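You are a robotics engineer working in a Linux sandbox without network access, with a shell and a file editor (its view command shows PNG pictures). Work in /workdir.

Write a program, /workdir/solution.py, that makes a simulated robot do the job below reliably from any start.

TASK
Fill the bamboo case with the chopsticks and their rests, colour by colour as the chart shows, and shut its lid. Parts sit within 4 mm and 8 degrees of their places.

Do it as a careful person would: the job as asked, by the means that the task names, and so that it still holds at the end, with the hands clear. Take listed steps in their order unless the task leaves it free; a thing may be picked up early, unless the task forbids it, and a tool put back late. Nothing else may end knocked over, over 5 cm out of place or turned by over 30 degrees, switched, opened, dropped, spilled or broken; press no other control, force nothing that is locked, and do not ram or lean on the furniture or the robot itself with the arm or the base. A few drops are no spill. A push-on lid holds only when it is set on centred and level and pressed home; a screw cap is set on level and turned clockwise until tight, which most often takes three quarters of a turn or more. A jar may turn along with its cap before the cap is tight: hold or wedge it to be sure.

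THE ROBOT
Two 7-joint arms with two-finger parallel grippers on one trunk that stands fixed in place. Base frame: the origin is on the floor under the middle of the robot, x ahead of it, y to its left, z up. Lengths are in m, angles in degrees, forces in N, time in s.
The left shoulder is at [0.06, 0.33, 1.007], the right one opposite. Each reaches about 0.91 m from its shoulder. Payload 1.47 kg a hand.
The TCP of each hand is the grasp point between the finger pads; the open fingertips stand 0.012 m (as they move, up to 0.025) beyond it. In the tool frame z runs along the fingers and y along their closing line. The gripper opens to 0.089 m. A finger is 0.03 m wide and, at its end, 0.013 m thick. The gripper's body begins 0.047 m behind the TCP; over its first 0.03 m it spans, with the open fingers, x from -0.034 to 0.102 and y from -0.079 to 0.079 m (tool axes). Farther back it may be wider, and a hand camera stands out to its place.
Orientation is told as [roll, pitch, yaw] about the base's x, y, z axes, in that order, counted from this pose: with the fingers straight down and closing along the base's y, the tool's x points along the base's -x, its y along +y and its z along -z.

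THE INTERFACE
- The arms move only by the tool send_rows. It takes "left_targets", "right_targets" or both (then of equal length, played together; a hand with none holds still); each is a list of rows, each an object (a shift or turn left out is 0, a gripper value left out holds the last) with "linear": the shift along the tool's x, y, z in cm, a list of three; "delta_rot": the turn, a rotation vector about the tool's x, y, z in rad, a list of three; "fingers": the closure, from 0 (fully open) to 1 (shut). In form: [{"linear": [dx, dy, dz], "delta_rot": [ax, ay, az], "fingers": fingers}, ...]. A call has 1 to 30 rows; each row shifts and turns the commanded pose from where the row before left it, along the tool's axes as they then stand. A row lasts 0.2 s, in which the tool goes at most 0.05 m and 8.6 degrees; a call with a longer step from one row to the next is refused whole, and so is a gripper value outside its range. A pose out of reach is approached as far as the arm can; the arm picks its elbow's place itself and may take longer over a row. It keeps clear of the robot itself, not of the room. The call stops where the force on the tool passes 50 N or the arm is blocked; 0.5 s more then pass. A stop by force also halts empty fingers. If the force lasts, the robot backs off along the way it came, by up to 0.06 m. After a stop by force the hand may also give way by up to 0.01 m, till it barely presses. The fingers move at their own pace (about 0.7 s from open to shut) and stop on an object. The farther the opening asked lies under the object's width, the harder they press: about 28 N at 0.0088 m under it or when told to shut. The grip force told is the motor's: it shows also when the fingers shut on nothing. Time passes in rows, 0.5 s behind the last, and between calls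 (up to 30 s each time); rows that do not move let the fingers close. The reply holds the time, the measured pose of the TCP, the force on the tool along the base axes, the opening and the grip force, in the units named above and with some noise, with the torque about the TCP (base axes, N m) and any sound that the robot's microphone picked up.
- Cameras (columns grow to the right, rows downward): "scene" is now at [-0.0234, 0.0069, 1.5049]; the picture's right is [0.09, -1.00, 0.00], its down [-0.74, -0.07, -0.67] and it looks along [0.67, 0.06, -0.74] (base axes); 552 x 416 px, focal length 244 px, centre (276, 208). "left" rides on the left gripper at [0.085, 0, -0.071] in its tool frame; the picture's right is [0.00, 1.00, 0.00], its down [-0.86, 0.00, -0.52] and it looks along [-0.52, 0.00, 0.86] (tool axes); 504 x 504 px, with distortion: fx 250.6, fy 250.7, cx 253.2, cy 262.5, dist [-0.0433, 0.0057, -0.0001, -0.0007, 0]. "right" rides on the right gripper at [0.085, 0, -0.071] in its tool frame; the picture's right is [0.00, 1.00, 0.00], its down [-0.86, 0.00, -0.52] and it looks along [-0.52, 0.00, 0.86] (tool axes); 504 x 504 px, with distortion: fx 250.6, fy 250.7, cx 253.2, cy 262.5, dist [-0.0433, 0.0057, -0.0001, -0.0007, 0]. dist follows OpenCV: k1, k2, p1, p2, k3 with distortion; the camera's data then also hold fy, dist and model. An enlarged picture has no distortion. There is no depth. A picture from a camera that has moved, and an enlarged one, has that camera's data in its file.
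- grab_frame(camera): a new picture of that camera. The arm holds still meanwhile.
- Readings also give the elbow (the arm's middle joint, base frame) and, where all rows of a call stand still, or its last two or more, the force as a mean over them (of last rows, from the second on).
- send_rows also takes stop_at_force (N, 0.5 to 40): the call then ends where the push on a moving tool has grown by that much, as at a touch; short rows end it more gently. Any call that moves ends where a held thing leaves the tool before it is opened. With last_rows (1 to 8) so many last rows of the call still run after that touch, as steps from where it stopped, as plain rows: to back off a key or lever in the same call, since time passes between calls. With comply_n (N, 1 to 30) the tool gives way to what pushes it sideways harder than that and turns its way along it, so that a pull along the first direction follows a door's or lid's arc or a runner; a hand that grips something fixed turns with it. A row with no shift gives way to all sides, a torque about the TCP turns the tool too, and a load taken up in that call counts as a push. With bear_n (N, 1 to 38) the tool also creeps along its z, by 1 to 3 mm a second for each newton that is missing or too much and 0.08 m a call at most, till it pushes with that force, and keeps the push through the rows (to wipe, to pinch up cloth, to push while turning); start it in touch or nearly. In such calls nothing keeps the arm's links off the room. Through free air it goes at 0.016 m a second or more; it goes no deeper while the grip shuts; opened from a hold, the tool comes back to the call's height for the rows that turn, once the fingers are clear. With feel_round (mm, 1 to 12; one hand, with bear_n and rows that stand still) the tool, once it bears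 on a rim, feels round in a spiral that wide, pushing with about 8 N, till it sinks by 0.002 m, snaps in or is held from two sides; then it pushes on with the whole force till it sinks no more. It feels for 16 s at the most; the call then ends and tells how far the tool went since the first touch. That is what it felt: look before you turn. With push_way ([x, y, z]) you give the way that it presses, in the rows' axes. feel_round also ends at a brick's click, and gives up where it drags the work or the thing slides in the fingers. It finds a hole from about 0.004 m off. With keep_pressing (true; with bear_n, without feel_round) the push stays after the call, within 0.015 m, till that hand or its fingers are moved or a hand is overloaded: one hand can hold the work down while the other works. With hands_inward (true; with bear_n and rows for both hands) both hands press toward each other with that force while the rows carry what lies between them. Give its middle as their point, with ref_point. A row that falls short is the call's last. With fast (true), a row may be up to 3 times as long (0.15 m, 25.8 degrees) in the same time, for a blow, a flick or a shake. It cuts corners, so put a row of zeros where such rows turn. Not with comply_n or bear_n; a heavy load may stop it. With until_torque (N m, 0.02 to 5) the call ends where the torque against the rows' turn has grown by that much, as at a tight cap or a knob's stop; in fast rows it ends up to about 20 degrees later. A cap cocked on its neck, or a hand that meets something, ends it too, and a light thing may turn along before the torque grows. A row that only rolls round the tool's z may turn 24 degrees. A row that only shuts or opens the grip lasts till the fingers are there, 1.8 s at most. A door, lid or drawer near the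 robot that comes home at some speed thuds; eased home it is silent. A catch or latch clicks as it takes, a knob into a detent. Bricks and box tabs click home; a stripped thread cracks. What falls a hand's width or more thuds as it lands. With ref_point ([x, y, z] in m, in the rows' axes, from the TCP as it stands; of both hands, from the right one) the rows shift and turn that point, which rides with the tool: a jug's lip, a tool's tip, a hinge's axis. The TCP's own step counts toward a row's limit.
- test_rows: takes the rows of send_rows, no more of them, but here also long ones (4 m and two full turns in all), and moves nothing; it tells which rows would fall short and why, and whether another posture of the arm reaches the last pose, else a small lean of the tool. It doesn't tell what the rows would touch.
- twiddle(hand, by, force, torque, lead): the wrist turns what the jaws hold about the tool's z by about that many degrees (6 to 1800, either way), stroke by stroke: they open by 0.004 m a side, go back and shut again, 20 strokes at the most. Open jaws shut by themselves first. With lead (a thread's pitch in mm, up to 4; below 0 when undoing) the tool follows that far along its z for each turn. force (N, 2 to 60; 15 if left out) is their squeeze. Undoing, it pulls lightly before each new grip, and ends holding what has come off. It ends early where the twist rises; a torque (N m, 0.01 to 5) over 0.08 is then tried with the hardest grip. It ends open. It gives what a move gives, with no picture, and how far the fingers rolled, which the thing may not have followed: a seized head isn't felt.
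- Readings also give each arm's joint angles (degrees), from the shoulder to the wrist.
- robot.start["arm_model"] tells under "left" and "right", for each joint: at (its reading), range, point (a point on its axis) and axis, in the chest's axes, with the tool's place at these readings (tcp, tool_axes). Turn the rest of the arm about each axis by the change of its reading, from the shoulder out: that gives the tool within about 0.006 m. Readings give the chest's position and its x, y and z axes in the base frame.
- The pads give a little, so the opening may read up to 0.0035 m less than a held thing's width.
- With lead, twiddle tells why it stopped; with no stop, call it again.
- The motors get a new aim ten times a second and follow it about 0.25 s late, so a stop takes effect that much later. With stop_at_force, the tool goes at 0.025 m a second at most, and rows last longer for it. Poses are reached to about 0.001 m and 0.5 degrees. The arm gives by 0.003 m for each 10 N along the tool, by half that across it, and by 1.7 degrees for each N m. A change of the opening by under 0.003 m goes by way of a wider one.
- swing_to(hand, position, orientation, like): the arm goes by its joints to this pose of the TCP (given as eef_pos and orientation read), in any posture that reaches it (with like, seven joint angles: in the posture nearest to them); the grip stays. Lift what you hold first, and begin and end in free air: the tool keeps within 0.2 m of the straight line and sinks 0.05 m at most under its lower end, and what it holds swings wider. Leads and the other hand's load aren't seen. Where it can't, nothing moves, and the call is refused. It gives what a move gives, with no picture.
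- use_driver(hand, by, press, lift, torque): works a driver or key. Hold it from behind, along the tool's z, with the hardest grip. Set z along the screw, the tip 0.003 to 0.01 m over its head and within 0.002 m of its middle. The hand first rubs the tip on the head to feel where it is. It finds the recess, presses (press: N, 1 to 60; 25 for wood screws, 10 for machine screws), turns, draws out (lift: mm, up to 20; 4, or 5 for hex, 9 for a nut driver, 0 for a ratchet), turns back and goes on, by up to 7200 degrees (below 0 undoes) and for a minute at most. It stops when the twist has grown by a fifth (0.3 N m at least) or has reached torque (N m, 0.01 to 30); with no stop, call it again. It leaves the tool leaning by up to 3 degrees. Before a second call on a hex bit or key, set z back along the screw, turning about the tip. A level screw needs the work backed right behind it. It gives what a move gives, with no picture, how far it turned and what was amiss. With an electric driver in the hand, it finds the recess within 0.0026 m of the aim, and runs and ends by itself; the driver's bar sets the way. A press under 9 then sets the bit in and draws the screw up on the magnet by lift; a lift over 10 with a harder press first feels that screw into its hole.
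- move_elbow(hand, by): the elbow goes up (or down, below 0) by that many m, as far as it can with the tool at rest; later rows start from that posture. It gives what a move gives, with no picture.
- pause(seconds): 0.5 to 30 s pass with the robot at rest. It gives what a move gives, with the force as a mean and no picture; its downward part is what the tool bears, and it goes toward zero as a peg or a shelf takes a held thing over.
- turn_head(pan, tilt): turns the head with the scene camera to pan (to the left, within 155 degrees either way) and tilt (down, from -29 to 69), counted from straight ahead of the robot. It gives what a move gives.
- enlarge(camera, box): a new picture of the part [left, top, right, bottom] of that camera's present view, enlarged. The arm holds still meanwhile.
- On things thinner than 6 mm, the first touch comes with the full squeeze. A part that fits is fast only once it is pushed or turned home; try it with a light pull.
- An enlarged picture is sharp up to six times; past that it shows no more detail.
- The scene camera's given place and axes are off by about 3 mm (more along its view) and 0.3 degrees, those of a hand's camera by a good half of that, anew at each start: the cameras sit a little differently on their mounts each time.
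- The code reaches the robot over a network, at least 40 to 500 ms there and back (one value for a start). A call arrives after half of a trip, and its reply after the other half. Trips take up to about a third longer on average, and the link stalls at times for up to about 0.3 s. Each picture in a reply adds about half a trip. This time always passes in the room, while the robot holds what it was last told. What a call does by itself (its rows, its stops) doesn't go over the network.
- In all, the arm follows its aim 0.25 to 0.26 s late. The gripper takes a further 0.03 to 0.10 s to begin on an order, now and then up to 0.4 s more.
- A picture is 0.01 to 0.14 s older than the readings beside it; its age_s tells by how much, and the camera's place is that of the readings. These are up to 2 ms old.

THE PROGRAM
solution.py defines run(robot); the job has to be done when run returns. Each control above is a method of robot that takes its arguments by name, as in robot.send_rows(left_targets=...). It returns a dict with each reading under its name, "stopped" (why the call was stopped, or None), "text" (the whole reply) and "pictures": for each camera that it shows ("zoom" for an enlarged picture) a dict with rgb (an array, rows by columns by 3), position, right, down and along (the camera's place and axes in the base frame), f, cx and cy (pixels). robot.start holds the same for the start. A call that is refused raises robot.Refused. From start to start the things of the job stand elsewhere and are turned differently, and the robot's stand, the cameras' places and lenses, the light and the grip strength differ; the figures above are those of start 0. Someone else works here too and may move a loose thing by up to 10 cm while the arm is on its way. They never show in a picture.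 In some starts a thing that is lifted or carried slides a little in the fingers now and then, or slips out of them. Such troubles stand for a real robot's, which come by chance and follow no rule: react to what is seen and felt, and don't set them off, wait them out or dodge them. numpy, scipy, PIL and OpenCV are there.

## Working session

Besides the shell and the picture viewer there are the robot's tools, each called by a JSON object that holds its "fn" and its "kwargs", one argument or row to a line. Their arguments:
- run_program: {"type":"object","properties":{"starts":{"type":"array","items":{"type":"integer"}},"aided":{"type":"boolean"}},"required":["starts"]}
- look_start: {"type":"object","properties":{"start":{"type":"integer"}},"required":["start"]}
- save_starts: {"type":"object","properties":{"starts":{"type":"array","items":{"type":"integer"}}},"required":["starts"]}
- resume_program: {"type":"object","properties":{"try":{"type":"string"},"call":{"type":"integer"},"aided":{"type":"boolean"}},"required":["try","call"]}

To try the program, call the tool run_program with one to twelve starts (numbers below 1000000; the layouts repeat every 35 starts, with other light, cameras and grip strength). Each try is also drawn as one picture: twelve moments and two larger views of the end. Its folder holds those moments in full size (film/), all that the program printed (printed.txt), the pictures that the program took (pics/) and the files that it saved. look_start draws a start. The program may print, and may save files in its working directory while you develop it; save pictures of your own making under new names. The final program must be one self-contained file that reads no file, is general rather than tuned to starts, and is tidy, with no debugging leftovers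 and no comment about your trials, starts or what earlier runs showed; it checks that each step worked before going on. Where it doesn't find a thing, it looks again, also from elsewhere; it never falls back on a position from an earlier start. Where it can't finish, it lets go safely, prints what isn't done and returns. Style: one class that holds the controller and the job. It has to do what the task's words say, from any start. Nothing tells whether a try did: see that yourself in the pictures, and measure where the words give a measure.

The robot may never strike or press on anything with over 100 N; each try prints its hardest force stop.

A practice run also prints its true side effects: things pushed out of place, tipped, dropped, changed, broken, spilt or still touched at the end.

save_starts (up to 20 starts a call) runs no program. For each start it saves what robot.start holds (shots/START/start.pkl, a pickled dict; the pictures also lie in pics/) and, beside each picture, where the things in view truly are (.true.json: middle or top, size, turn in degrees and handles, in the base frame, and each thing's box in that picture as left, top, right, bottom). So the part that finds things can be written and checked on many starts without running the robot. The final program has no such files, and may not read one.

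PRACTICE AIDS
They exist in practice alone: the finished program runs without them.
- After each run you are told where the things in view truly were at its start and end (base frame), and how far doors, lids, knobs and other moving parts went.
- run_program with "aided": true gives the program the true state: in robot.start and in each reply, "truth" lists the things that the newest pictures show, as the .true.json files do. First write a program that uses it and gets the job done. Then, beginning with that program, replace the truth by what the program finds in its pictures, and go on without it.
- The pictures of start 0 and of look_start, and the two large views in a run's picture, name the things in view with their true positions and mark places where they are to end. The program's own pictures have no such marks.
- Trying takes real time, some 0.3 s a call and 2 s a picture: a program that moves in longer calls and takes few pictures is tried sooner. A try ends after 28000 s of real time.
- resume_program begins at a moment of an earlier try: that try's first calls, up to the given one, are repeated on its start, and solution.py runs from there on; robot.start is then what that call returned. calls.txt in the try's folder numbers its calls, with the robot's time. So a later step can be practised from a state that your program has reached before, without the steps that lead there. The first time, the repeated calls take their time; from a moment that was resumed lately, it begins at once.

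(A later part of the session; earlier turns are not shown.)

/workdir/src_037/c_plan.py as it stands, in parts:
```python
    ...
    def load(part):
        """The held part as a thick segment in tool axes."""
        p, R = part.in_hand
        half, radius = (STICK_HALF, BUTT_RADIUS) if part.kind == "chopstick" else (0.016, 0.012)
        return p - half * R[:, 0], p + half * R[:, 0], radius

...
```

{"fn": "run_program", "kwargs": {
  "starts": [2140,2141,2142,2143,2144,2145,2146,2147,2148,2149,2150,2154]
}}

```text
start 2140: the program ran to its end; ended at 1127 s after 618 calls; force stops 0; side effects: none; picture: runs/040_start2140/film.png
truly, at the start (base frame, m): bamboo case middle [0.66, 0.266, 0.753], turned -9.0 degrees; red chopstick rest middle [0.525, 0.097, 0.748], turned 129.0 degrees; red chopstick middle [0.7, 0.533, 0.758], turned 0.0 degrees; red chopstick middle [0.7, -0.035, 0.758], turned 180.0 degrees; yellow chopstick rest middle [0.536, 0.604, 0.748], turned -136.0 degrees; yellow chopstick middle [0.7, 0.477, 0.758], turned 0.0 degrees; yellow chopstick middle [0.7, -0.091, 0.758], turned 180.0 degrees; green chopstick rest middle [0.549, 0.013, 0.748], turned -126.0 degrees; green chopstick middle [0.7, 0.561, 0.758], turned 0.0 degrees; green chopstick middle [0.7, -0.063, 0.758], turned 180.0 degrees; blue chopstick rest middle [0.525, 0.447, 0.748], turned 26.0 degrees; blue chopstick middle [0.7, 0.449, 0.758], turned 0.0 degrees; blue chopstick middle [0.7, -0.007, 0.758], turned 180.0 degrees; black chopstick rest middle [0.501, 0.019, 0.748], turned -76.0 degrees; black chopstick middle [0.7, 0.505, 0.758], turned 0.0 degrees; black chopstick middle [0.7, 0.021, 0.758], turned 180.0 degrees
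truly, at the end (base frame, m): bamboo case middle [0.655, 0.23, 0.753], turned -9.0 degrees; red chopstick rest middle [0.552, 0.324, 0.753], turned -9.0 degrees; red chopstick middle [0.7, 0.293, 0.758], turned -9.0 degrees; red chopstick middle [0.702, 0.309, 0.758], turned -9.0 degrees; yellow chopstick rest middle [0.547, 0.285, 0.753], turned 171.0 degrees; yellow chopstick middle [0.697, 0.27, 0.758], turned -9.0 degrees; yellow chopstick middle [0.694, 0.256, 0.758], turned -9.0 degrees; green chopstick rest middle [0.539, 0.249, 0.753], turned -9.0 degrees; green chopstick middle [0.688, 0.217, 0.758], turned -9.0 degrees; green chopstick middle [0.689, 0.233, 0.758], turned -9.0 degrees; blue chopstick rest middle [0.533, 0.212, 0.753], turned -9.0 degrees; blue chopstick middle [0.681, 0.18, 0.758], turned -9.0 degrees; blue chopstick middle [0.682, 0.195, 0.758], turned -9.0 degrees; black chopstick rest middle [0.529, 0.175, 0.753], turned -9.0 degrees; black chopstick middle [0.678, 0.157, 0.758], turned -9.0 degrees; black chopstick middle [0.674, 0.142, 0.758], turned -9.0 degrees
Done: the case is packed and its lid is shut.

start 2141: the program ran to its end; ended at 805 s after 543 calls; force stops 0; side effects: none; picture: runs/040_start2141/film.png
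truly, at the start (base frame, m): bamboo case middle [0.707, 0.041, 0.753], turned -91.0 degrees; red chopstick rest middle [0.556, -0.147, 0.748], turned -179.0 degrees; red chopstick middle [0.75, 0.333, 0.758], turned 0.0 degrees; red chopstick middle [0.75, -0.235, 0.758], turned -180.0 degrees; yellow chopstick rest middle [0.543, 0.381, 0.748], turned 124.0 degrees; yellow chopstick middle [0.75, 0.277, 0.758], turned 0.0 degrees; yellow chopstick middle [0.75, -0.291, 0.758], turned -180.0 degrees; green chopstick rest middle [0.544, -0.282, 0.748], turned 29.0 degrees; green chopstick middle [0.75, 0.361, 0.758], turned 0.0 degrees; green chopstick middle [0.75, -0.263, 0.758], turned -180.0 degrees; blue chopstick rest middle [0.528, 0.188, 0.748], turned -95.0 degrees; blue chopstick middle [0.75, 0.249, 0.758], turned 0.0 degrees; blue chopstick middle [0.75, -0.207, 0.758], turned -180.0 degrees; black chopstick rest middle [0.582, -0.215, 0.748], turned -16.0 degrees; black chopstick middle [0.75, 0.305, 0.758], turned 0.0 degrees; black chopstick middle [0.75, -0.179, 0.758], turned -180.0 degrees
truly, at the end (base frame, m): bamboo case middle [0.706, 0.042, 0.753], turned -91.0 degrees; red chopstick rest middle [0.785, 0.157, 0.753], turned 89.0 degrees; red chopstick middle [0.788, 0.007, 0.758], turned -91.0 degrees; red chopstick middle [0.773, 0.006, 0.758], turned -91.0 degrees; yellow chopstick rest middle [0.747, 0.159, 0.753], turned -92.0 degrees; yellow chopstick middle [0.752, 0.007, 0.758], turned -91.0 degrees; yellow chopstick middle [0.736, 0.008, 0.758], turned -91.0 degrees; green chopstick rest middle [0.708, 0.159, 0.753], turned -92.0 degrees; green chopstick middle [0.714, 0.01, 0.758], turned -91.0 degrees; green chopstick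 middle [0.698, 0.009, 0.758], turned -91.0 degrees; blue chopstick rest middle [0.67, 0.161, 0.753], turned 89.0 degrees; blue chopstick middle [0.676, 0.008, 0.758], turned -91.0 degrees; blue chopstick middle [0.659, 0.01, 0.758], turned -91.0 degrees; black chopstick rest middle [0.633, 0.16, 0.753], turned -91.0 degrees; black chopstick middle [0.638, 0.01, 0.758], turned -91.0 degrees; black chopstick middle [0.622, 0.012, 0.758], turned -91.0 degrees
Done: the case is packed and its lid is shut.

start 2142: the program ran to its end; ended at 786 s after 545 calls; force stops 0; side effects: none; picture: runs/040_start2142/film.png
truly, at the start (base frame, m): bamboo case middle [0.605, 0.085, 0.753], turned -90.0 degrees; red chopstick rest middle [0.502, -0.136, 0.748], turned 65.0 degrees; red chopstick middle [0.7, 0.383, 0.758], turned 0.0 degrees; red chopstick middle [0.7, -0.185, 0.758], turned 180.0 degrees; yellow chopstick rest middle [0.511, 0.424, 0.748], turned -96.0 degrees; yellow chopstick middle [0.7, 0.327, 0.758], turned 0.0 degrees; yellow chopstick middle [0.7, -0.241, 0.758], turned 180.0 degrees; green chopstick rest middle [0.504, -0.245, 0.748], turned -12.0 degrees; green chopstick middle [0.7, 0.411, 0.758], turned 0.0 degrees; green chopstick middle [0.7, -0.213, 0.758], turned 180.0 degrees; blue chopstick rest middle [0.524, 0.33, 0.748], turned 122.0 degrees; blue chopstick middle [0.7, 0.299, 0.758], turned 0.0 degrees; blue chopstick middle [0.7, -0.157, 0.758], turned 180.0 degrees; black chopstick rest middle [0.511, -0.188, 0.748], turned -6.0 degrees; black chopstick middle [0.7, 0.355, 0.758], turned 0.0 degrees; black chopstick middle [0.7, -0.129, 0.758], turned 180.0 degrees
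truly, at the end (base frame, m): bamboo case middle [0.603, 0.084, 0.753], turned -90.0 degrees; red chopstick rest middle [0.679, 0.201, 0.753], turned 90.0 degrees; red chopstick middle [0.687, 0.049, 0.758], turned -90.0 degrees; red chopstick middle [0.671, 0.052, 0.758], turned -90.0 degrees; yellow chopstick rest middle [0.64, 0.2, 0.753], turned 90.0 degrees; yellow chopstick middle [0.633, 0.05, 0.758], turned -90.0 degrees; yellow chopstick middle [0.649, 0.05, 0.758], turned -90.0 degrees; green chopstick rest middle [0.602, 0.201, 0.753], turned 90.0 degrees; green chopstick middle [0.595, 0.05, 0.758], turned -90.0 degrees; green chopstick middle [0.61, 0.05, 0.758], turned -90.0 degrees; blue chopstick rest middle [0.565, 0.201, 0.753], turned -90.0 degrees; blue chopstick middle [0.558, 0.05, 0.758], turned -90.0 degrees; blue chopstick middle [0.572, 0.052, 0.758], turned -90.0 degrees; black chopstick rest middle [0.526, 0.2, 0.753], turned 90.0 degrees; black chopstick middle [0.534, 0.05, 0.758], turned -90.0 degrees; chopstick bundle middle [0.633, 0.567, 0.752], turned -90.0 degrees
Done: the case is packed and its lid is shut.

start 2143: the program ran to its end; ended at 1117 s after 747 calls; force stops 0; side effects: none; picture: runs/040_start2143/film.png
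truly, at the start (base frame, m): bamboo case middle [0.72, 0.149, 0.753], turned -19.0 degrees; red chopstick rest middle [0.595, -0.116, 0.748], turned 127.0 degrees; red chopstick middle [0.75, 0.433, 0.758], turned 0.0 degrees; red chopstick middle [0.75, -0.135, 0.758], turned 180.0 degrees; yellow chopstick rest middle [0.596, 0.509, 0.748], turned -34.0 degrees; yellow chopstick middle [0.75, 0.377, 0.758], turned 0.0 degrees; yellow chopstick middle [0.75, -0.191, 0.758], turned 180.0 degrees; green chopstick rest middle [0.601, -0.188, 0.748], turned 55.0 degrees; green chopstick middle [0.75, 0.461, 0.758], turned 0.0 degrees; green chopstick middle [0.75, -0.163, 0.758], turned 180.0 degrees; blue chopstick rest middle [0.569, 0.359, 0.748], turned -100.0 degrees; blue chopstick middle [0.75, 0.349, 0.758], turned 0.0 degrees; blue chopstick middle [0.75, -0.107, 0.758], turned 180.0 degrees; black chopstick rest middle [0.533, -0.167, 0.748], turned 162.0 degrees; black chopstick middle [0.75, 0.405, 0.758], turned 0.0 degrees; black chopstick middle [0.75, -0.079, 0.758], turned 180.0 degrees
truly, at the end (base frame, m): bamboo case middle [0.708, 0.115, 0.753], turned -19.0 degrees; red chopstick rest middle [0.622, 0.226, 0.753], turned 161.0 degrees; red chopstick middle [0.763, 0.168, 0.758], turned -19.0 degrees; red chopstick middle [0.767, 0.183, 0.758], turned -19.0 degrees; yellow chopstick rest middle [0.609, 0.189, 0.753], turned -20.0 degrees; yellow chopstick middle [0.75, 0.133, 0.758], turned -19.0 degrees; yellow chopstick middle [0.755, 0.148, 0.758], turned -19.0 degrees; green chopstick rest middle [0.598, 0.154, 0.753], turned 161.0 degrees; green chopstick middle [0.738, 0.096, 0.758], turned -20.0 degrees; green chopstick middle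 [0.743, 0.111, 0.758], turned -19.0 degrees; blue chopstick rest middle [0.585, 0.117, 0.753], turned 161.0 degrees; blue chopstick middle [0.725, 0.061, 0.758], turned -19.0 degrees; blue chopstick middle [0.73, 0.075, 0.758], turned -19.0 degrees; black chopstick rest middle [0.573, 0.082, 0.753], turned 160.0 degrees; black chopstick middle [0.717, 0.039, 0.758], turned -19.0 degrees; black chopstick middle [0.713, 0.024, 0.758], turned -19.0 degrees
Done: the case is packed and its lid is shut.

start 2144: the program ran to its end; ended at 983 s after 552 calls; force stops 0; side effects: none; picture: runs/040_start2144/film.png
truly, at the start (base frame, m): bamboo case middle [0.597, 0.258, 0.753], turned -95.0 degrees; red chopstick rest middle [0.503, 0.044, 0.748], turned 90.0 degrees; red chopstick middle [0.65, 0.533, 0.758], turned 0.0 degrees; red chopstick middle [0.65, -0.035, 0.758], turned 180.0 degrees; yellow chopstick rest middle [0.499, 0.481, 0.748], turned -87.0 degrees; yellow chopstick middle [0.65, 0.477, 0.758], turned 0.0 degrees; yellow chopstick middle [0.65, -0.091, 0.758], turned 180.0 degrees; green chopstick rest middle [0.427, -0.099, 0.748], turned 17.0 degrees; green chopstick middle [0.65, 0.561, 0.758], turned 0.0 degrees; green chopstick middle [0.65, -0.063, 0.758], turned 180.0 degrees; blue chopstick rest middle [0.429, 0.552, 0.748], turned 94.0 degrees; blue chopstick middle [0.65, 0.449, 0.758], turned 0.0 degrees; blue chopstick middle [0.65, -0.007, 0.758], turned 180.0 degrees; black chopstick rest middle [0.483, -0.052, 0.748], turned 28.0 degrees; black chopstick middle [0.65, 0.505, 0.758], turned 0.0 degrees; black chopstick middle [0.65, 0.021, 0.758], turned 180.0 degrees
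truly, at the end (base frame, m): bamboo case middle [0.596, 0.258, 0.753], turned -95.0 degrees; red chopstick rest middle [0.682, 0.367, 0.753], turned -95.0 degrees; red chopstick middle [0.661, 0.218, 0.758], turned -95.0 degrees; red chopstick middle [0.676, 0.216, 0.758], turned -95.0 degrees; yellow chopstick rest middle [0.644, 0.372, 0.753], turned 85.0 degrees; yellow chopstick middle [0.623, 0.221, 0.758], turned -95.0 degrees; yellow chopstick middle [0.638, 0.222, 0.758], turned -95.0 degrees; green chopstick rest middle [0.606, 0.373, 0.753], turned -96.0 degrees; green chopstick middle [0.585, 0.225, 0.758], turned -95.0 degrees; green chopstick middle [0.601, 0.225, 0.758], turned -95.0 degrees; blue chopstick rest middle [0.568, 0.378, 0.753], turned 84.0 degrees; blue chopstick middle [0.562, 0.226, 0.758], turned -95.0 degrees; blue chopstick middle [0.548, 0.228, 0.758], turned -95.0 degrees; black chopstick rest middle [0.531, 0.38, 0.753], turned -95.0 degrees; black chopstick middle [0.509, 0.231, 0.758], turned -95.0 degrees; black chopstick middle [0.525, 0.231, 0.758], turned -95.0 degrees
Done: the case is packed and its lid is shut.

start 2145: the program ran to its end; ended at 890 s after 550 calls; force stops 0; side effects: none; picture: runs/040_start2145/film.png
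truly, at the start (base frame, m): bamboo case middle [0.639, 0.069, 0.753], turned -92.0 degrees; red chopstick rest middle [0.485, -0.041, 0.748], turned 86.0 degrees; red chopstick middle [0.7, 0.383, 0.758], turned 0.0 degrees; red chopstick middle [0.7, -0.185, 0.758], turned 180.0 degrees; yellow chopstick rest middle [0.499, 0.379, 0.748], turned -26.0 degrees; yellow chopstick middle [0.7, 0.327, 0.758], turned 0.0 degrees; yellow chopstick middle [0.7, -0.241, 0.758], turned 180.0 degrees; green chopstick rest middle [0.538, -0.259, 0.748], turned 22.0 degrees; green chopstick middle [0.7, 0.411, 0.758], turned 0.0 degrees; green chopstick middle [0.7, -0.213, 0.758], turned 180.0 degrees; blue chopstick rest middle [0.544, 0.288, 0.748], turned 71.0 degrees; blue chopstick middle [0.7, 0.299, 0.758], turned 0.0 degrees; blue chopstick middle [0.7, -0.157, 0.758], turned 180.0 degrees; black chopstick rest middle [0.523, -0.198, 0.748], turned 12.0 degrees; black chopstick middle [0.7, 0.355, 0.758], turned 0.0 degrees; black chopstick middle [0.7, -0.129, 0.758], turned 180.0 degrees
truly, at the end (base frame, m): bamboo case middle [0.638, 0.068, 0.753], turned -92.0 degrees; red chopstick rest middle [0.718, 0.181, 0.753], turned 88.0 degrees; red chopstick middle [0.705, 0.031, 0.758], turned -92.0 degrees; red chopstick middle [0.722, 0.032, 0.758], turned -92.0 degrees; yellow chopstick rest middle [0.679, 0.182, 0.753], turned -91.0 degrees; yellow chopstick middle [0.666, 0.033, 0.758], turned -92.0 degrees; yellow chopstick middle [0.683, 0.033, 0.758], turned -92.0 degrees; green chopstick rest middle [0.642, 0.184, 0.753], turned -92.0 degrees; green chopstick middle [0.63, 0.034, 0.758], turned -92.0 degrees; green chopstick middle [0.644, 0.034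, 0.758], turned -92.0 degrees; blue chopstick rest middle [0.603, 0.186, 0.753], turned -92.0 degrees; blue chopstick middle [0.606, 0.034, 0.758], turned -92.0 degrees; blue chopstick middle [0.592, 0.036, 0.758], turned -92.0 degrees; black chopstick rest middle [0.565, 0.186, 0.753], turned -92.0 degrees; black chopstick middle [0.569, 0.036, 0.758], turned -92.0 degrees; chopstick bundle middle [0.633, 0.567, 0.752], turned -90.0 degrees
Done: the case is packed and its lid is shut.

start 2146: the program ran to its end; ended at 780 s after 531 calls; force stops 0; side effects: none; picture: runs/040_start2146/film.png
truly, at the start (base frame, m): bamboo case middle [0.585, 0.037, 0.753], turned -75.0 degrees; red chopstick rest middle [0.489, -0.17, 0.748], turned 25.0 degrees; red chopstick middle [0.65, 0.333, 0.758], turned 0.0 degrees; red chopstick middle [0.65, -0.235, 0.758], turned 180.0 degrees; yellow chopstick rest middle [0.451, 0.404, 0.748], turned 35.0 degrees; yellow chopstick middle [0.65, 0.277, 0.758], turned 0.0 degrees; yellow chopstick middle [0.65, -0.291, 0.758], turned 180.0 degrees; green chopstick rest middle [0.478, -0.319, 0.748], turned -9.0 degrees; green chopstick middle [0.65, 0.361, 0.758], turned 0.0 degrees; green chopstick middle [0.65, -0.263, 0.758], turned 180.0 degrees; blue chopstick rest middle [0.466, 0.292, 0.748], turned -167.0 degrees; blue chopstick middle [0.65, 0.249, 0.758], turned 0.0 degrees; blue chopstick middle [0.65, -0.207, 0.758], turned 180.0 degrees; black chopstick rest middle [0.462, -0.241, 0.748], turned -98.0 degrees; black chopstick middle [0.65, 0.305, 0.758], turned 0.0 degrees; black chopstick middle [0.65, -0.179, 0.758], turned 180.0 degrees
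truly, at the end (base frame, m): bamboo case middle [0.586, 0.037, 0.753], turned -75.0 degrees; red chopstick rest middle [0.63, 0.17, 0.753], turned -76.0 degrees; red chopstick middle [0.661, 0.022, 0.758], turned -75.0 degrees; red chopstick middle [0.677, 0.025, 0.758], turned -75.0 degrees; yellow chopstick rest middle [0.593, 0.16, 0.753], turned -75.0 degrees; yellow chopstick middle [0.639, 0.016, 0.758], turned -75.0 degrees; yellow chopstick middle [0.624, 0.012, 0.758], turned -75.0 degrees; green chopstick rest middle [0.557, 0.15, 0.753], turned -75.0 degrees; green chopstick middle [0.602, 0.007, 0.758], turned -75.0 degrees; green chopstick middle [0.586, 0.002, 0.758], turned -75.0 degrees; blue chopstick rest middle [0.52, 0.141, 0.753], turned 105.0 degrees; blue chopstick middle [0.566, -0.004, 0.758], turned -75.0 degrees; blue chopstick middle [0.551, -0.007, 0.758], turned -75.0 degrees; black chopstick rest middle [0.483, 0.131, 0.753], turned -75.0 degrees; black chopstick middle [0.529, -0.013, 0.758], turned -75.0 degrees; chopstick bundle middle [0.583, 0.517, 0.752], turned -90.0 degrees
Done: the case is packed and its lid is shut.

start 2147: the program ran to its end; ended at 847 s after 572 calls; force stops 0; side effects: none; picture: runs/040_start2147/film.png
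truly, at the start (base frame, m): bamboo case middle [0.598, 0.167, 0.753], turned -86.0 degrees; red chopstick rest middle [0.551, -0.062, 0.748], turned 115.0 degrees; red chopstick middle [0.7, 0.433, 0.758], turned 0.0 degrees; red chopstick middle [0.7, -0.135, 0.758], turned 180.0 degrees; yellow chopstick rest middle [0.499, 0.472, 0.748], turned 97.0 degrees; yellow chopstick middle [0.7, 0.377, 0.758], turned 0.0 degrees; yellow chopstick middle [0.7, -0.191, 0.758], turned 180.0 degrees; green chopstick rest middle [0.496, -0.203, 0.748], turned 0.0 degrees; green chopstick middle [0.7, 0.461, 0.758], turned 0.0 degrees; green chopstick middle [0.7, -0.163, 0.758], turned 180.0 degrees; blue chopstick rest middle [0.506, 0.403, 0.748], turned 6.0 degrees; blue chopstick middle [0.7, 0.349, 0.758], turned 0.0 degrees; blue chopstick middle [0.7, -0.107, 0.758], turned 180.0 degrees; black chopstick rest middle [0.5, -0.122, 0.748], turned -162.0 degrees; black chopstick middle [0.7, 0.405, 0.758], turned 0.0 degrees; black chopstick middle [0.7, -0.079, 0.758], turned 180.0 degrees
truly, at the end (base frame, m): bamboo case middle [0.597, 0.167, 0.753], turned -86.0 degrees; red chopstick rest middle [0.666, 0.288, 0.753], turned -85.0 degrees; red chopstick middle [0.668, 0.139, 0.758], turned -86.0 degrees; red chopstick middle [0.684, 0.14, 0.758], turned -86.0 degrees; yellow chopstick rest middle [0.626, 0.286, 0.753], turned -86.0 degrees; yellow chopstick middle [0.645, 0.136, 0.758], turned -86.0 degrees; yellow chopstick middle [0.629, 0.136, 0.758], turned -86.0 degrees; green chopstick rest middle [0.588, 0.284, 0.753], turned -86.0 degrees; green chopstick middle [0.592, 0.133, 0.758], turned -86.0 degrees; green chopstick middle [0.608, 0.134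, 0.758], turned -86.0 degrees; blue chopstick rest middle [0.55, 0.28, 0.753], turned -85.0 degrees; blue chopstick middle [0.57, 0.131, 0.758], turned -86.0 degrees; blue chopstick middle [0.554, 0.13, 0.758], turned -86.0 degrees; black chopstick rest middle [0.513, 0.278, 0.753], turned -86.0 degrees; black chopstick middle [0.532, 0.128, 0.758], turned -86.0 degrees; chopstick bundle middle [0.633, 0.617, 0.752], turned -90.0 degrees
Done: the case is packed and its lid is shut.

start 2148: the program ran to its end; ended at 831 s after 534 calls; force stops 0; side effects: none; picture: runs/040_start2148/film.png
truly, at the start (base frame, m): bamboo case middle [0.59, 0.062, 0.753], turned -86.0 degrees; red chopstick rest middle [0.436, -0.176, 0.748], turned 88.0 degrees; red chopstick middle [0.65, 0.333, 0.758], turned 0.0 degrees; red chopstick middle [0.65, -0.235, 0.758], turned 180.0 degrees; yellow chopstick rest middle [0.498, 0.318, 0.748], turned -116.0 degrees; yellow chopstick middle [0.65, 0.277, 0.758], turned 0.0 degrees; yellow chopstick middle [0.65, -0.291, 0.758], turned 180.0 degrees; green chopstick rest middle [0.474, -0.314, 0.748], turned 131.0 degrees; green chopstick middle [0.65, 0.361, 0.758], turned 0.0 degrees; green chopstick middle [0.65, -0.263, 0.758], turned 180.0 degrees; blue chopstick rest middle [0.425, 0.255, 0.748], turned -154.0 degrees; blue chopstick middle [0.65, 0.249, 0.758], turned 0.0 degrees; blue chopstick middle [0.65, -0.207, 0.758], turned 180.0 degrees; black chopstick rest middle [0.487, -0.208, 0.748], turned 137.0 degrees; black chopstick middle [0.65, 0.305, 0.758], turned 0.0 degrees; black chopstick middle [0.65, -0.179, 0.758], turned 180.0 degrees
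truly, at the end (base frame, m): bamboo case middle [0.592, 0.061, 0.753], turned -86.0 degrees; red chopstick rest middle [0.661, 0.182, 0.753], turned -86.0 degrees; red chopstick middle [0.677, 0.034, 0.758], turned -86.0 degrees; red chopstick middle [0.662, 0.032, 0.758], turned -86.0 degrees; yellow chopstick rest middle [0.621, 0.18, 0.753], turned 94.0 degrees; yellow chopstick middle [0.64, 0.031, 0.758], turned -86.0 degrees; yellow chopstick middle [0.625, 0.029, 0.758], turned -86.0 degrees; green chopstick rest middle [0.583, 0.177, 0.753], turned 94.0 degrees; green chopstick middle [0.602, 0.029, 0.758], turned -86.0 degrees; green chopstick middle [0.587, 0.027, 0.758], turned -86.0 degrees; blue chopstick rest middle [0.546, 0.175, 0.753], turned 94.0 degrees; blue chopstick middle [0.564, 0.026, 0.758], turned -86.0 degrees; blue chopstick middle [0.549, 0.024, 0.758], turned -86.0 degrees; black chopstick rest middle [0.508, 0.172, 0.753], turned -86.0 degrees; black chopstick middle [0.511, 0.021, 0.758], turned -86.0 degrees; black chopstick middle [0.526, 0.023, 0.758], turned -86.0 degrees
Done: the case is packed and its lid is shut.

start 2149: the program ran to its end; ended at 719 s after 530 calls; force stops 0; side effects: none; picture: runs/040_start2149/film.png
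truly, at the start (base frame, m): bamboo case middle [0.532, 0.247, 0.753], turned -90.0 degrees; red chopstick rest middle [0.423, 0.021, 0.748], turned -31.0 degrees; red chopstick middle [0.6, 0.533, 0.758], turned 0.0 degrees; red chopstick middle [0.6, -0.035, 0.758], turned 180.0 degrees; yellow chopstick rest middle [0.398, 0.517, 0.748], turned -89.0 degrees; yellow chopstick middle [0.6, 0.477, 0.758], turned 0.0 degrees; yellow chopstick middle [0.6, -0.091, 0.758], turned 180.0 degrees; green chopstick rest middle [0.366, -0.119, 0.748], turned -4.0 degrees; green chopstick middle [0.6, 0.561, 0.758], turned 0.0 degrees; green chopstick middle [0.6, -0.063, 0.758], turned 180.0 degrees; blue chopstick rest middle [0.395, 0.452, 0.748], turned -119.0 degrees; blue chopstick middle [0.6, 0.449, 0.758], turned 0.0 degrees; blue chopstick middle [0.6, -0.007, 0.758], turned 180.0 degrees; black chopstick rest middle [0.415, -0.052, 0.748], turned 112.0 degrees; black chopstick middle [0.6, 0.505, 0.758], turned 0.0 degrees; black chopstick middle [0.6, 0.021, 0.758], turned 180.0 degrees
truly, at the end (base frame, m): bamboo case middle [0.531, 0.247, 0.753], turned -90.0 degrees; red chopstick rest middle [0.606, 0.363, 0.753], turned 91.0 degrees; red chopstick middle [0.615, 0.213, 0.758], turned -90.0 degrees; red chopstick middle [0.6, 0.215, 0.758], turned -90.0 degrees; yellow chopstick rest middle [0.568, 0.364, 0.753], turned 90.0 degrees; yellow chopstick middle [0.576, 0.213, 0.758], turned -90.0 degrees; yellow chopstick middle [0.561, 0.213, 0.758], turned -90.0 degrees; green chopstick rest middle [0.53, 0.365, 0.753], turned 90.0 degrees; green chopstick middle [0.538, 0.212, 0.758], turned -90.0 degrees; green chopstick middle [0.524, 0.214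, 0.758], turned -90.0 degrees; blue chopstick rest middle [0.492, 0.362, 0.753], turned -90.0 degrees; blue chopstick middle [0.502, 0.212, 0.758], turned -90.0 degrees; blue chopstick middle [0.484, 0.214, 0.758], turned -90.0 degrees; black chopstick rest middle [0.454, 0.362, 0.753], turned -90.0 degrees; black chopstick middle [0.462, 0.213, 0.758], turned -90.0 degrees; chopstick bundle middle [0.539, 0.664, 0.752], turned -91.0 degrees
Done: the case is packed and its lid is shut.

start 2150: the program ran to its end; ended at 852 s after 565 calls; force stops 0; side effects: none; picture: runs/040_start2150/film.png
truly, at the start (base frame, m): bamboo case middle [0.596, 0.157, 0.753], turned -89.0 degrees; red chopstick rest middle [0.486, -0.038, 0.748], turned -176.0 degrees; red chopstick middle [0.65, 0.483, 0.758], turned 0.0 degrees; red chopstick middle [0.65, -0.085, 0.758], turned 180.0 degrees; yellow chopstick rest middle [0.462, 0.522, 0.748], turned -161.0 degrees; yellow chopstick middle [0.65, 0.427, 0.758], turned 0.0 degrees; yellow chopstick middle [0.65, -0.141, 0.758], turned 180.0 degrees; green chopstick rest middle [0.45, -0.138, 0.748], turned 44.0 degrees; green chopstick middle [0.65, 0.511, 0.758], turned 0.0 degrees; green chopstick middle [0.65, -0.113, 0.758], turned 180.0 degrees; blue chopstick rest middle [0.444, 0.385, 0.748], turned 147.0 degrees; blue chopstick middle [0.65, 0.399, 0.758], turned 0.0 degrees; blue chopstick middle [0.65, -0.057, 0.758], turned 180.0 degrees; black chopstick rest middle [0.423, -0.057, 0.748], turned 14.0 degrees; black chopstick middle [0.65, 0.455, 0.758], turned 0.0 degrees; black chopstick middle [0.65, -0.029, 0.758], turned 180.0 degrees
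truly, at the end (base frame, m): bamboo case middle [0.596, 0.156, 0.753], turned -89.0 degrees; red chopstick rest middle [0.67, 0.275, 0.753], turned 91.0 degrees; red chopstick middle [0.68, 0.123, 0.758], turned -89.0 degrees; red chopstick middle [0.664, 0.126, 0.758], turned -89.0 degrees; yellow chopstick rest middle [0.632, 0.274, 0.753], turned 91.0 degrees; yellow chopstick middle [0.627, 0.123, 0.758], turned -89.0 degrees; yellow chopstick middle [0.643, 0.123, 0.758], turned -89.0 degrees; green chopstick rest middle [0.594, 0.273, 0.753], turned -89.0 degrees; green chopstick middle [0.59, 0.122, 0.758], turned -89.0 degrees; green chopstick middle [0.605, 0.123, 0.758], turned -89.0 degrees; blue chopstick rest middle [0.555, 0.273, 0.753], turned -89.0 degrees; blue chopstick middle [0.552, 0.121, 0.758], turned -89.0 degrees; blue chopstick middle [0.567, 0.124, 0.758], turned -89.0 degrees; black chopstick rest middle [0.519, 0.271, 0.753], turned -89.0 degrees; black chopstick middle [0.529, 0.121, 0.758], turned -89.0 degrees; chopstick bundle middle [0.589, 0.614, 0.752], turned -91.0 degrees
Done: the case is packed and its lid is shut.

start 2154: the program ran to its end; ended at 6948 s after 2903 calls; force stops 0; side effects: none; picture: runs/040_start2154/film.png
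truly, at the start (base frame, m): bamboo case middle [0.545, 0.247, 0.753], turned -171.0 degrees; red chopstick rest middle [0.397, 0.007, 0.748], turned -30.0 degrees; red chopstick middle [0.6, 0.533, 0.758], turned 0.0 degrees; red chopstick middle [0.6, -0.035, 0.758], turned 180.0 degrees; yellow chopstick rest middle [0.428, 0.598, 0.748], turned -91.0 degrees; yellow chopstick middle [0.6, 0.477, 0.758], turned 0.0 degrees; yellow chopstick middle [0.6, -0.091, 0.758], turned 180.0 degrees; green chopstick rest middle [0.415, -0.106, 0.748], turned -161.0 degrees; green chopstick middle [0.6, 0.561, 0.758], turned 0.0 degrees; green chopstick middle [0.6, -0.063, 0.758], turned 180.0 degrees; blue chopstick rest middle [0.424, 0.507, 0.748], turned -127.0 degrees; blue chopstick middle [0.6, 0.449, 0.758], turned 0.0 degrees; blue chopstick middle [0.6, -0.007, 0.758], turned 180.0 degrees; black chopstick rest middle [0.407, -0.04, 0.748], turned -12.0 degrees; black chopstick middle [0.6, 0.505, 0.758], turned 0.0 degrees; black chopstick middle [0.6, 0.021, 0.758], turned 180.0 degrees
truly, at the end (base frame, m): bamboo case middle [0.516, 0.27, 0.753], turned -170.0 degrees; red chopstick rest middle [0.645, 0.216, 0.753], turned -170.0 degrees; red chopstick middle [0.497, 0.182, 0.758], turned -170.0 degrees; red chopstick middle [0.494, 0.197, 0.758], turned -170.0 degrees; yellow chopstick rest middle [0.638, 0.254, 0.753], turned 10.0 degrees; yellow chopstick middle [0.491, 0.219, 0.758], turned -170.0 degrees; yellow chopstick middle [0.488, 0.235, 0.758], turned -170.0 degrees; green chopstick rest middle [0.63, 0.292, 0.753], turned 10.0 degrees; green chopstick middle [0.484, 0.257, 0.758], turned -170.0 degrees; green chopstick middle [0.481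, 0.272, 0.758], turned -170.0 degrees; blue chopstick rest middle [0.624, 0.329, 0.753], turned -170.0 degrees; blue chopstick middle [0.477, 0.294, 0.758], turned -170.0 degrees; blue chopstick middle [0.475, 0.309, 0.758], turned -170.0 degrees; black chopstick rest middle [0.407, -0.04, 0.748], turned -12.0 degrees; black chopstick middle [0.6, 0.505, 0.758], turned 0.0 degrees; black chopstick middle [0.469, 0.347, 0.758], turned -170.0 degrees
Not done: not in its place: black chopstick, black chopstick, black rest. 12 of 15 parts are packed and the lid isn't shut.
```

```bash
cd /workdir && cmp solution.py sol_040.py && cat ends.py && timeout 60 python ends.py 040; ls runs/040_start2142 runs/040_start2142/film; cat runs/040_start2154/printed.txt | tail -5; tail -5 runs/040_start2154/calls.txt
```

```text
import sys,glob,cv2,numpy as np
o=[]
for d in sorted(glob.glob(f'runs/{sys.argv[1]}_start*')):
    im=cv2.imread(sorted(glob.glob(d+'/film/*.png'))[-1]); h,w=im.shape[:2]
    im=cv2.resize(im[int(h*.2):int(h*.7),int(w*.25):int(w*.8)],(400,272),interpolation=cv2.INTER_CUBIC); cv2.putText(im,d.split('start')[1],(4,16),0,0.6,(0,255,255),2); o.append(im)
while len(o)%4: o.append(o[0]*0)
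cv2.imwrite('m.png',np.vstack([np.hstack(o[i:i+4]) for i in range(0,len(o),4)]))
runs/040_start2142:
calls.txt
film
film.png
pics
printed.txt
solution.py

runs/040_start2142/film:
00_0s.png
01_15s.png
02_54s.png
03_81s.png
04_149s.png
05_188s.png
06_265s.png
07_338s.png
08_418s.png
09_524s.png
10_721s.png
11_786s.png
Not done: not in its place: black chopstick, black chopstick, black rest. 12 of 15 parts are packed and the lid isn't shut.
2899 6933.4 s grab_frame
2900 6941.3 s send_rows
2901 6941.7 s test_rows
2902 6946.0 s send_rows
2903 6948.3 s swing_to
```

View /workdir/runs/040_start2154/film.png

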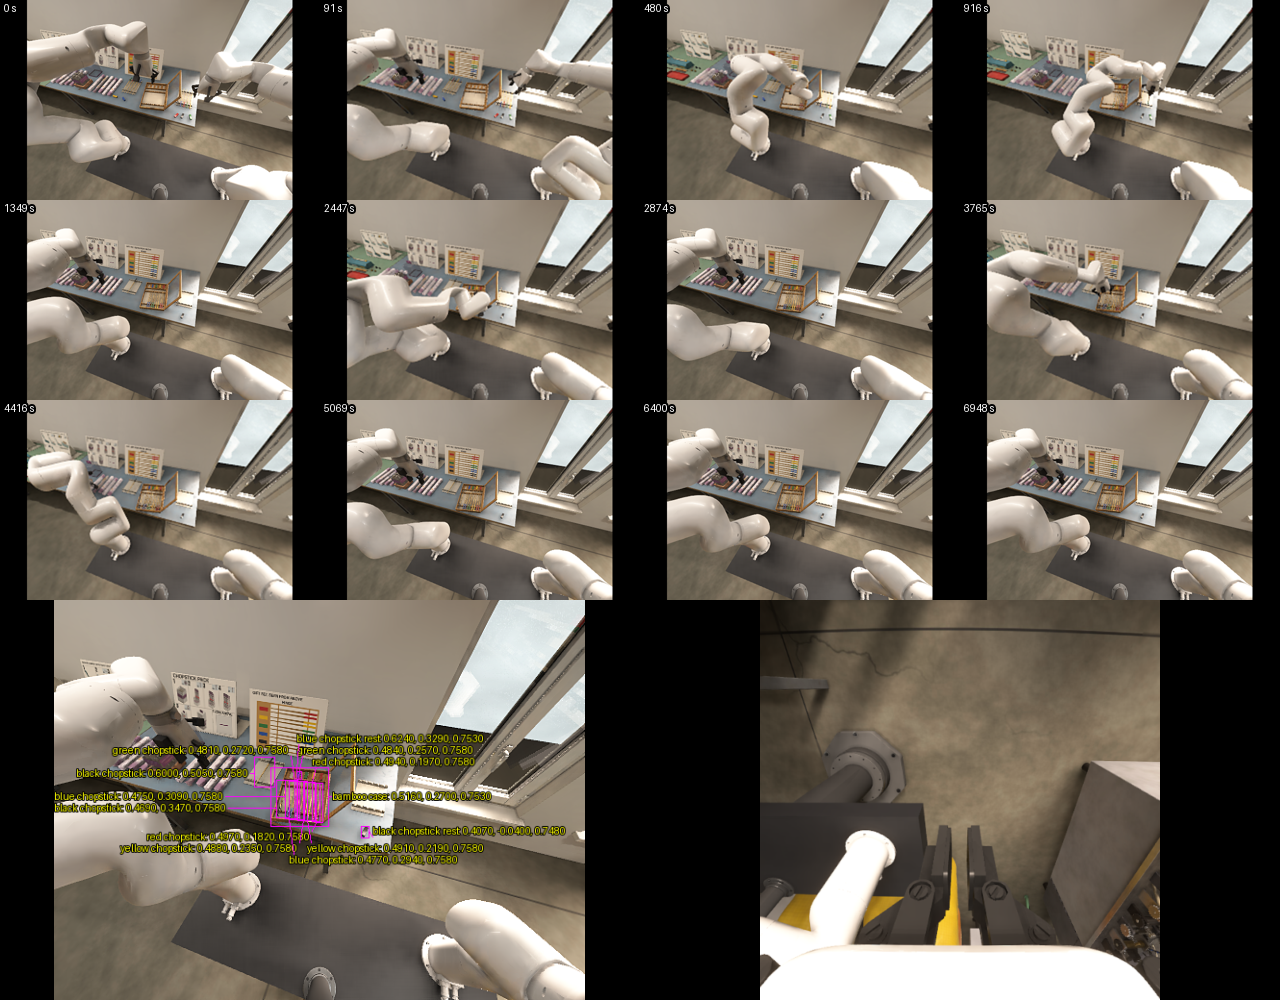

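View /workdir/m.png

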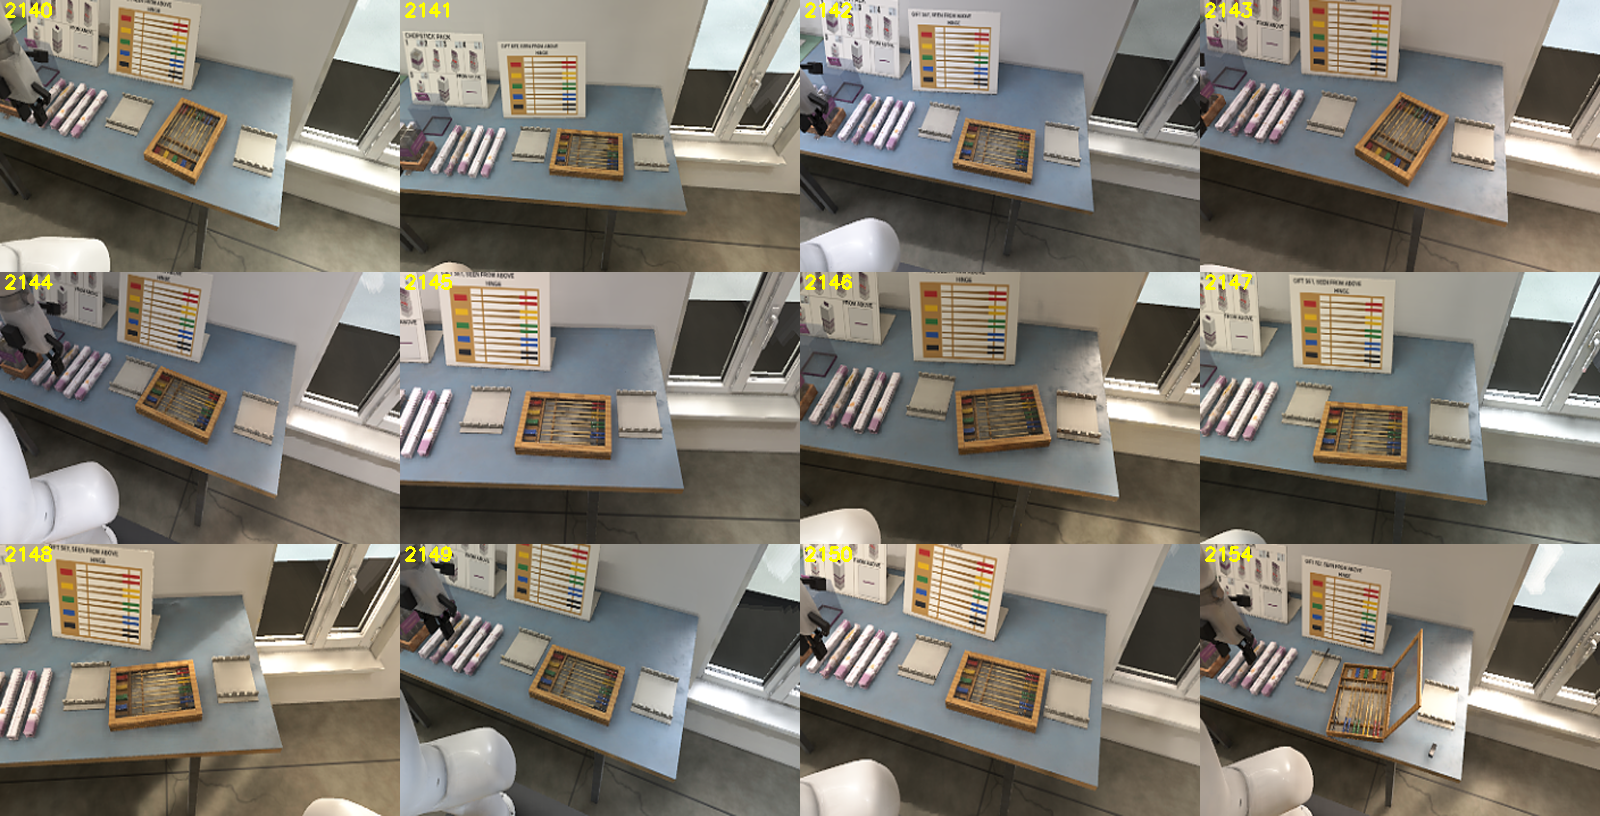

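```bash
cd /workdir && for s in 2142 2145 2146 2147 2149 2150; do echo $s; ls runs/040_start$s/pics | grep png | tail -8 | tr '\n' ' '; echo; grep -n "grab_frame\|enlarge" runs/040_start$s/calls.txt | tail -8 | tr '\n' ';'; echo; done; grep -n "def close_lid\|def shut\|def inspect\|def run\|def finish" solution.py
```

```text
2142
559_left.png 562_left.png 571_left.png 586_scene.png 587_zoom.png 588_zoom.png 589_zoom.png 590_zoom.png 
515:515 726.3 s grab_frame;518:518 728.1 s grab_frame;527:527 750.2 s grab_frame;541:541 785.3 s grab_frame;542:542 785.5 s enlarge;543:543 785.7 s enlarge;544:544 785.9 s enlarge;545:545 786.1 s enlarge;
2145
567_left.png 570_left.png 580_left.png 596_scene.png 597_zoom.png 598_zoom.png 599_zoom.png 600_zoom.png 
519:519 825.8 s grab_frame;522:522 828.4 s grab_frame;531:531 848.0 s grab_frame;546:546 887.9 s grab_frame;547:547 888.4 s enlarge;548:548 888.9 s enlarge;549:549 889.4 s enlarge;550:550 889.8 s enlarge;
2146
548_right.png 552_right.png 562_left.png 576_scene.png 577_zoom.png 578_zoom.png 579_zoom.png 580_zoom.png 
501:501 718.4 s grab_frame;504:504 720.2 s grab_frame;514:514 742.3 s grab_frame;527:527 778.8 s grab_frame;528:528 779.0 s enlarge;529:529 779.3 s enlarge;530:530 779.5 s enlarge;531:531 779.7 s enlarge;
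2147
583_left.png 586_left.png 597_left.png 612_scene.png 613_zoom.png 614_zoom.png 615_zoom.png 616_zoom.png 
541:541 788.9 s grab_frame;544:544 790.6 s grab_frame;554:554 811.1 s grab_frame;568:568 846.1 s grab_frame;569:569 846.3 s enlarge;570:570 846.5 s enlarge;571:571 846.7 s enlarge;572:572 846.9 s enlarge;
2149
543_left.png 546_left.png 556_left.png 571_scene.png 572_zoom.png 573_zoom.png 574_zoom.png 575_zoom.png 
499:499 665.8 s grab_frame;502:502 667.7 s grab_frame;512:512 685.9 s grab_frame;526:526 719.0 s grab_frame;527:527 719.1 s enlarge;528:528 719.2 s enlarge;529:529 719.3 s enlarge;530:530 719.4 s enlarge;
2150
583_left.png 586_left.png 596_left.png 611_scene.png 612_zoom.png 613_zoom.png 614_zoom.png 615_zoom.png 
534:534 789.8 s grab_frame;537:537 791.9 s grab_frame;547:547 814.0 s grab_frame;561:561 850.7 s grab_frame;562:562 851.1 s enlarge;563:563 851.5 s enlarge;564:564 851.8 s enlarge;565:565 852.2 s enlarge;
1056:    def shut_lid(self):
1894:    def inspect(self):
1956:def run(robot):
```

```bash
cd /workdir && cat > chk.py <<'E'
import glob,json,cv2,numpy as np
T={2142:(0.603,0.084,-90),2145:(0.638,0.068,-92),2146:(0.586,0.037,-75),2147:(0.597,0.167,-86),2149:(0.531,0.247,-90),2150:(0.596,0.156,-89)}
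out=[]
for s,(x,y,a) in T.items():
    fs=[f for f in sorted(glob.glob(f'runs/040_start{s}/pics/*.png')) if 'left' in f or 'right' in f][-6:]
    c,sn=np.cos(np.radians(a)),np.sin(np.radians(a))
    u,v=np.meshgrid(np.arange(-0.16,0.16,0.0006),np.arange(-0.02,-0.115,-0.0006))
    P=np.stack([x+c*u-sn*v,y+sn*u+c*v,0*u+0.758],-1)
    row=[]
    for f in fs[:3]:
        j=json.load(open(f[:-4]+'.json')); im=cv2.imread(f)
        d=P-np.array(j['position']); z=d@np.array(j['along']); X=d@np.array(j['right'])/z; Y=d@np.array(j['down'])/z
        k=j.get('dist',[0]*5); r=X*X+Y*Y; g=1+k[0]*r+k[1]*r*r
        w=cv2.remap(im,(j['cx']+j['f']*X*g).astype('f4'),(j['cy']+j.get('fy',j['f'])*Y*g).astype('f4'),cv2.INTER_CUBIC)
        cv2.putText(w,f'{s} '+f.split('/')[-1],(3,12),0,0.45,(0,255,255),1); row.append(w)
    out.append(np.hstack(row))
cv2.imwrite('m2.png',np.vstack(out))
E
timeout 40 python chk.py
```

```text
(no output)
```

View /workdir/m2.png

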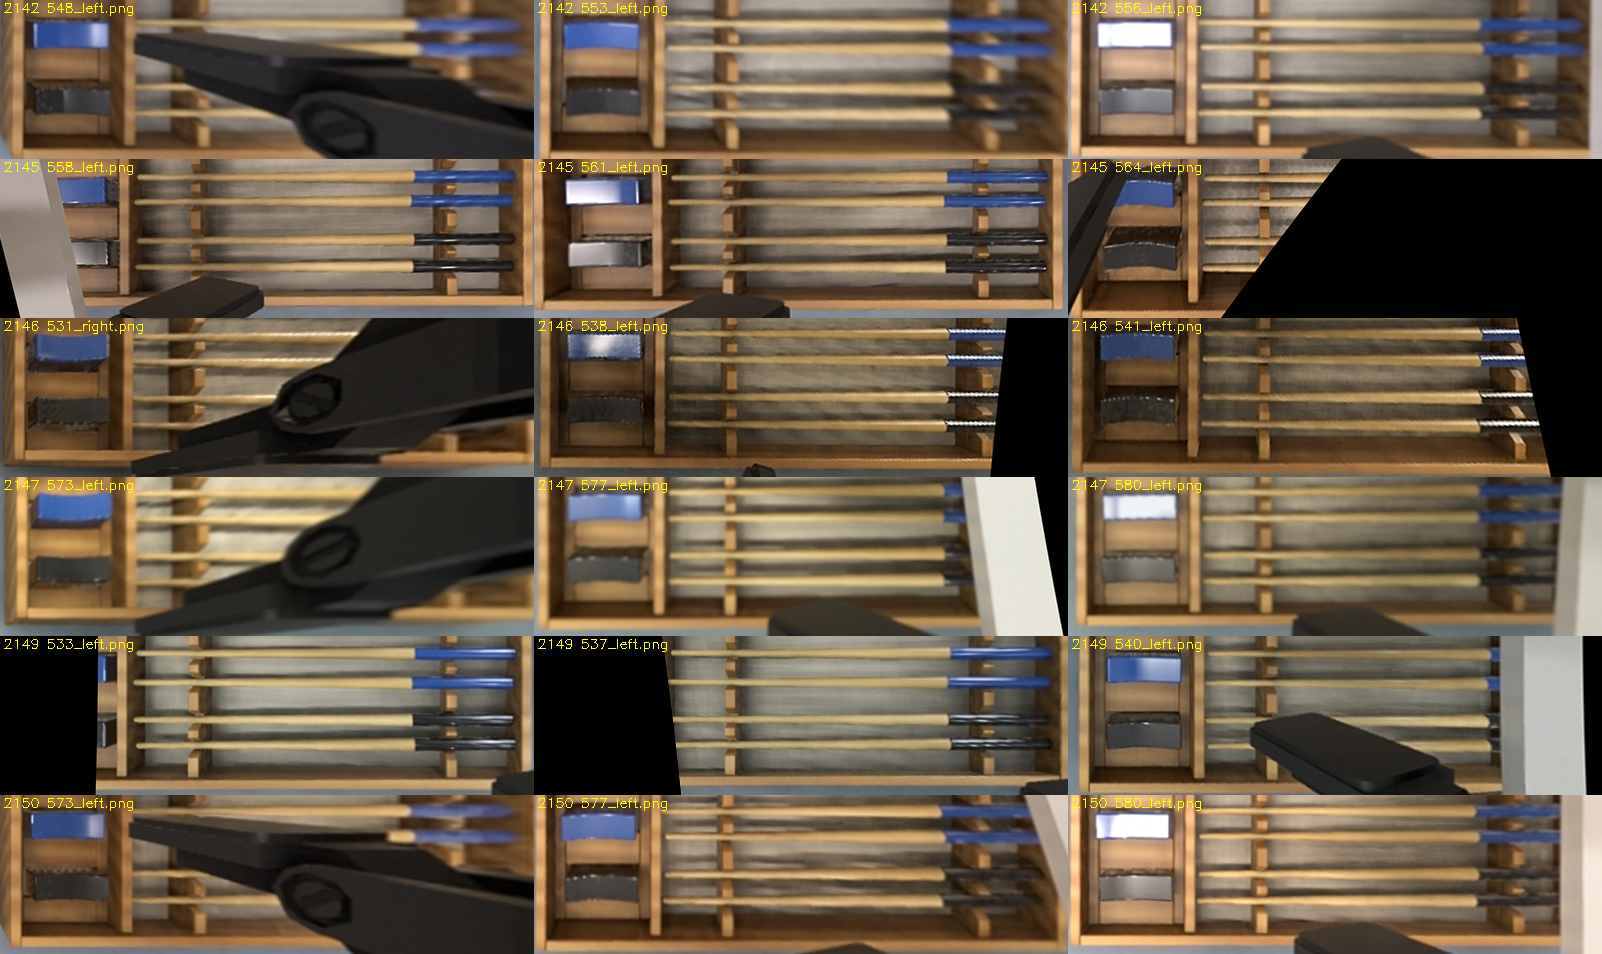

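```bash
cd /workdir && cmp solution.py runs/040_start2140/solution.py && echo same; for d in runs/040_start*; do echo "$d: $(cut -d' ' -f4- $d/calls.txt | sort | uniq -c | sort -rn | tr -s ' ' | tr '\n' ';' | cut -c1-260)"; done; grep -il "thud\|slip\|left the" runs/040_start*/*.txt
```

```text
same
runs/040_start2140:  363 send_rows; 119 test_rows; 112 grab_frame; 12 enlarge; 11 swing_to; 1 move_elbow;
runs/040_start2141:  312 send_rows; 112 test_rows; 98 grab_frame; 17 swing_to; 4 enlarge;
runs/040_start2142:  306 send_rows; 113 test_rows; 101 grab_frame; 17 swing_to; 8 enlarge;
runs/040_start2143:  431 send_rows; 151 test_rows; 135 grab_frame; 18 swing_to; 12 enlarge;
runs/040_start2144:  316 send_rows; 112 test_rows; 104 grab_frame; 12 swing_to; 8 enlarge;
runs/040_start2145:  309 send_rows; 114 test_rows; 100 grab_frame; 19 swing_to; 8 enlarge;
runs/040_start2146:  302 send_rows; 108 test_rows; 95 grab_frame; 17 swing_to; 8 enlarge; 1 move_elbow;
runs/040_start2147:  315 send_rows; 121 test_rows; 108 grab_frame; 19 swing_to; 8 enlarge; 1 move_elbow;
runs/040_start2148:  308 send_rows; 107 test_rows; 95 grab_frame; 16 swing_to; 8 enlarge;
runs/040_start2149:  302 send_rows; 108 test_rows; 98 grab_frame; 14 swing_to; 8 enlarge;
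runs/040_start2150:  319 send_rows; 116 test_rows; 105 grab_frame; 16 swing_to; 8 enlarge; 1 move_elbow;
runs/040_start2154:  1100 send_rows; 843 test_rows; 772 grab_frame; 104 swing_to; 84 enlarge;
```

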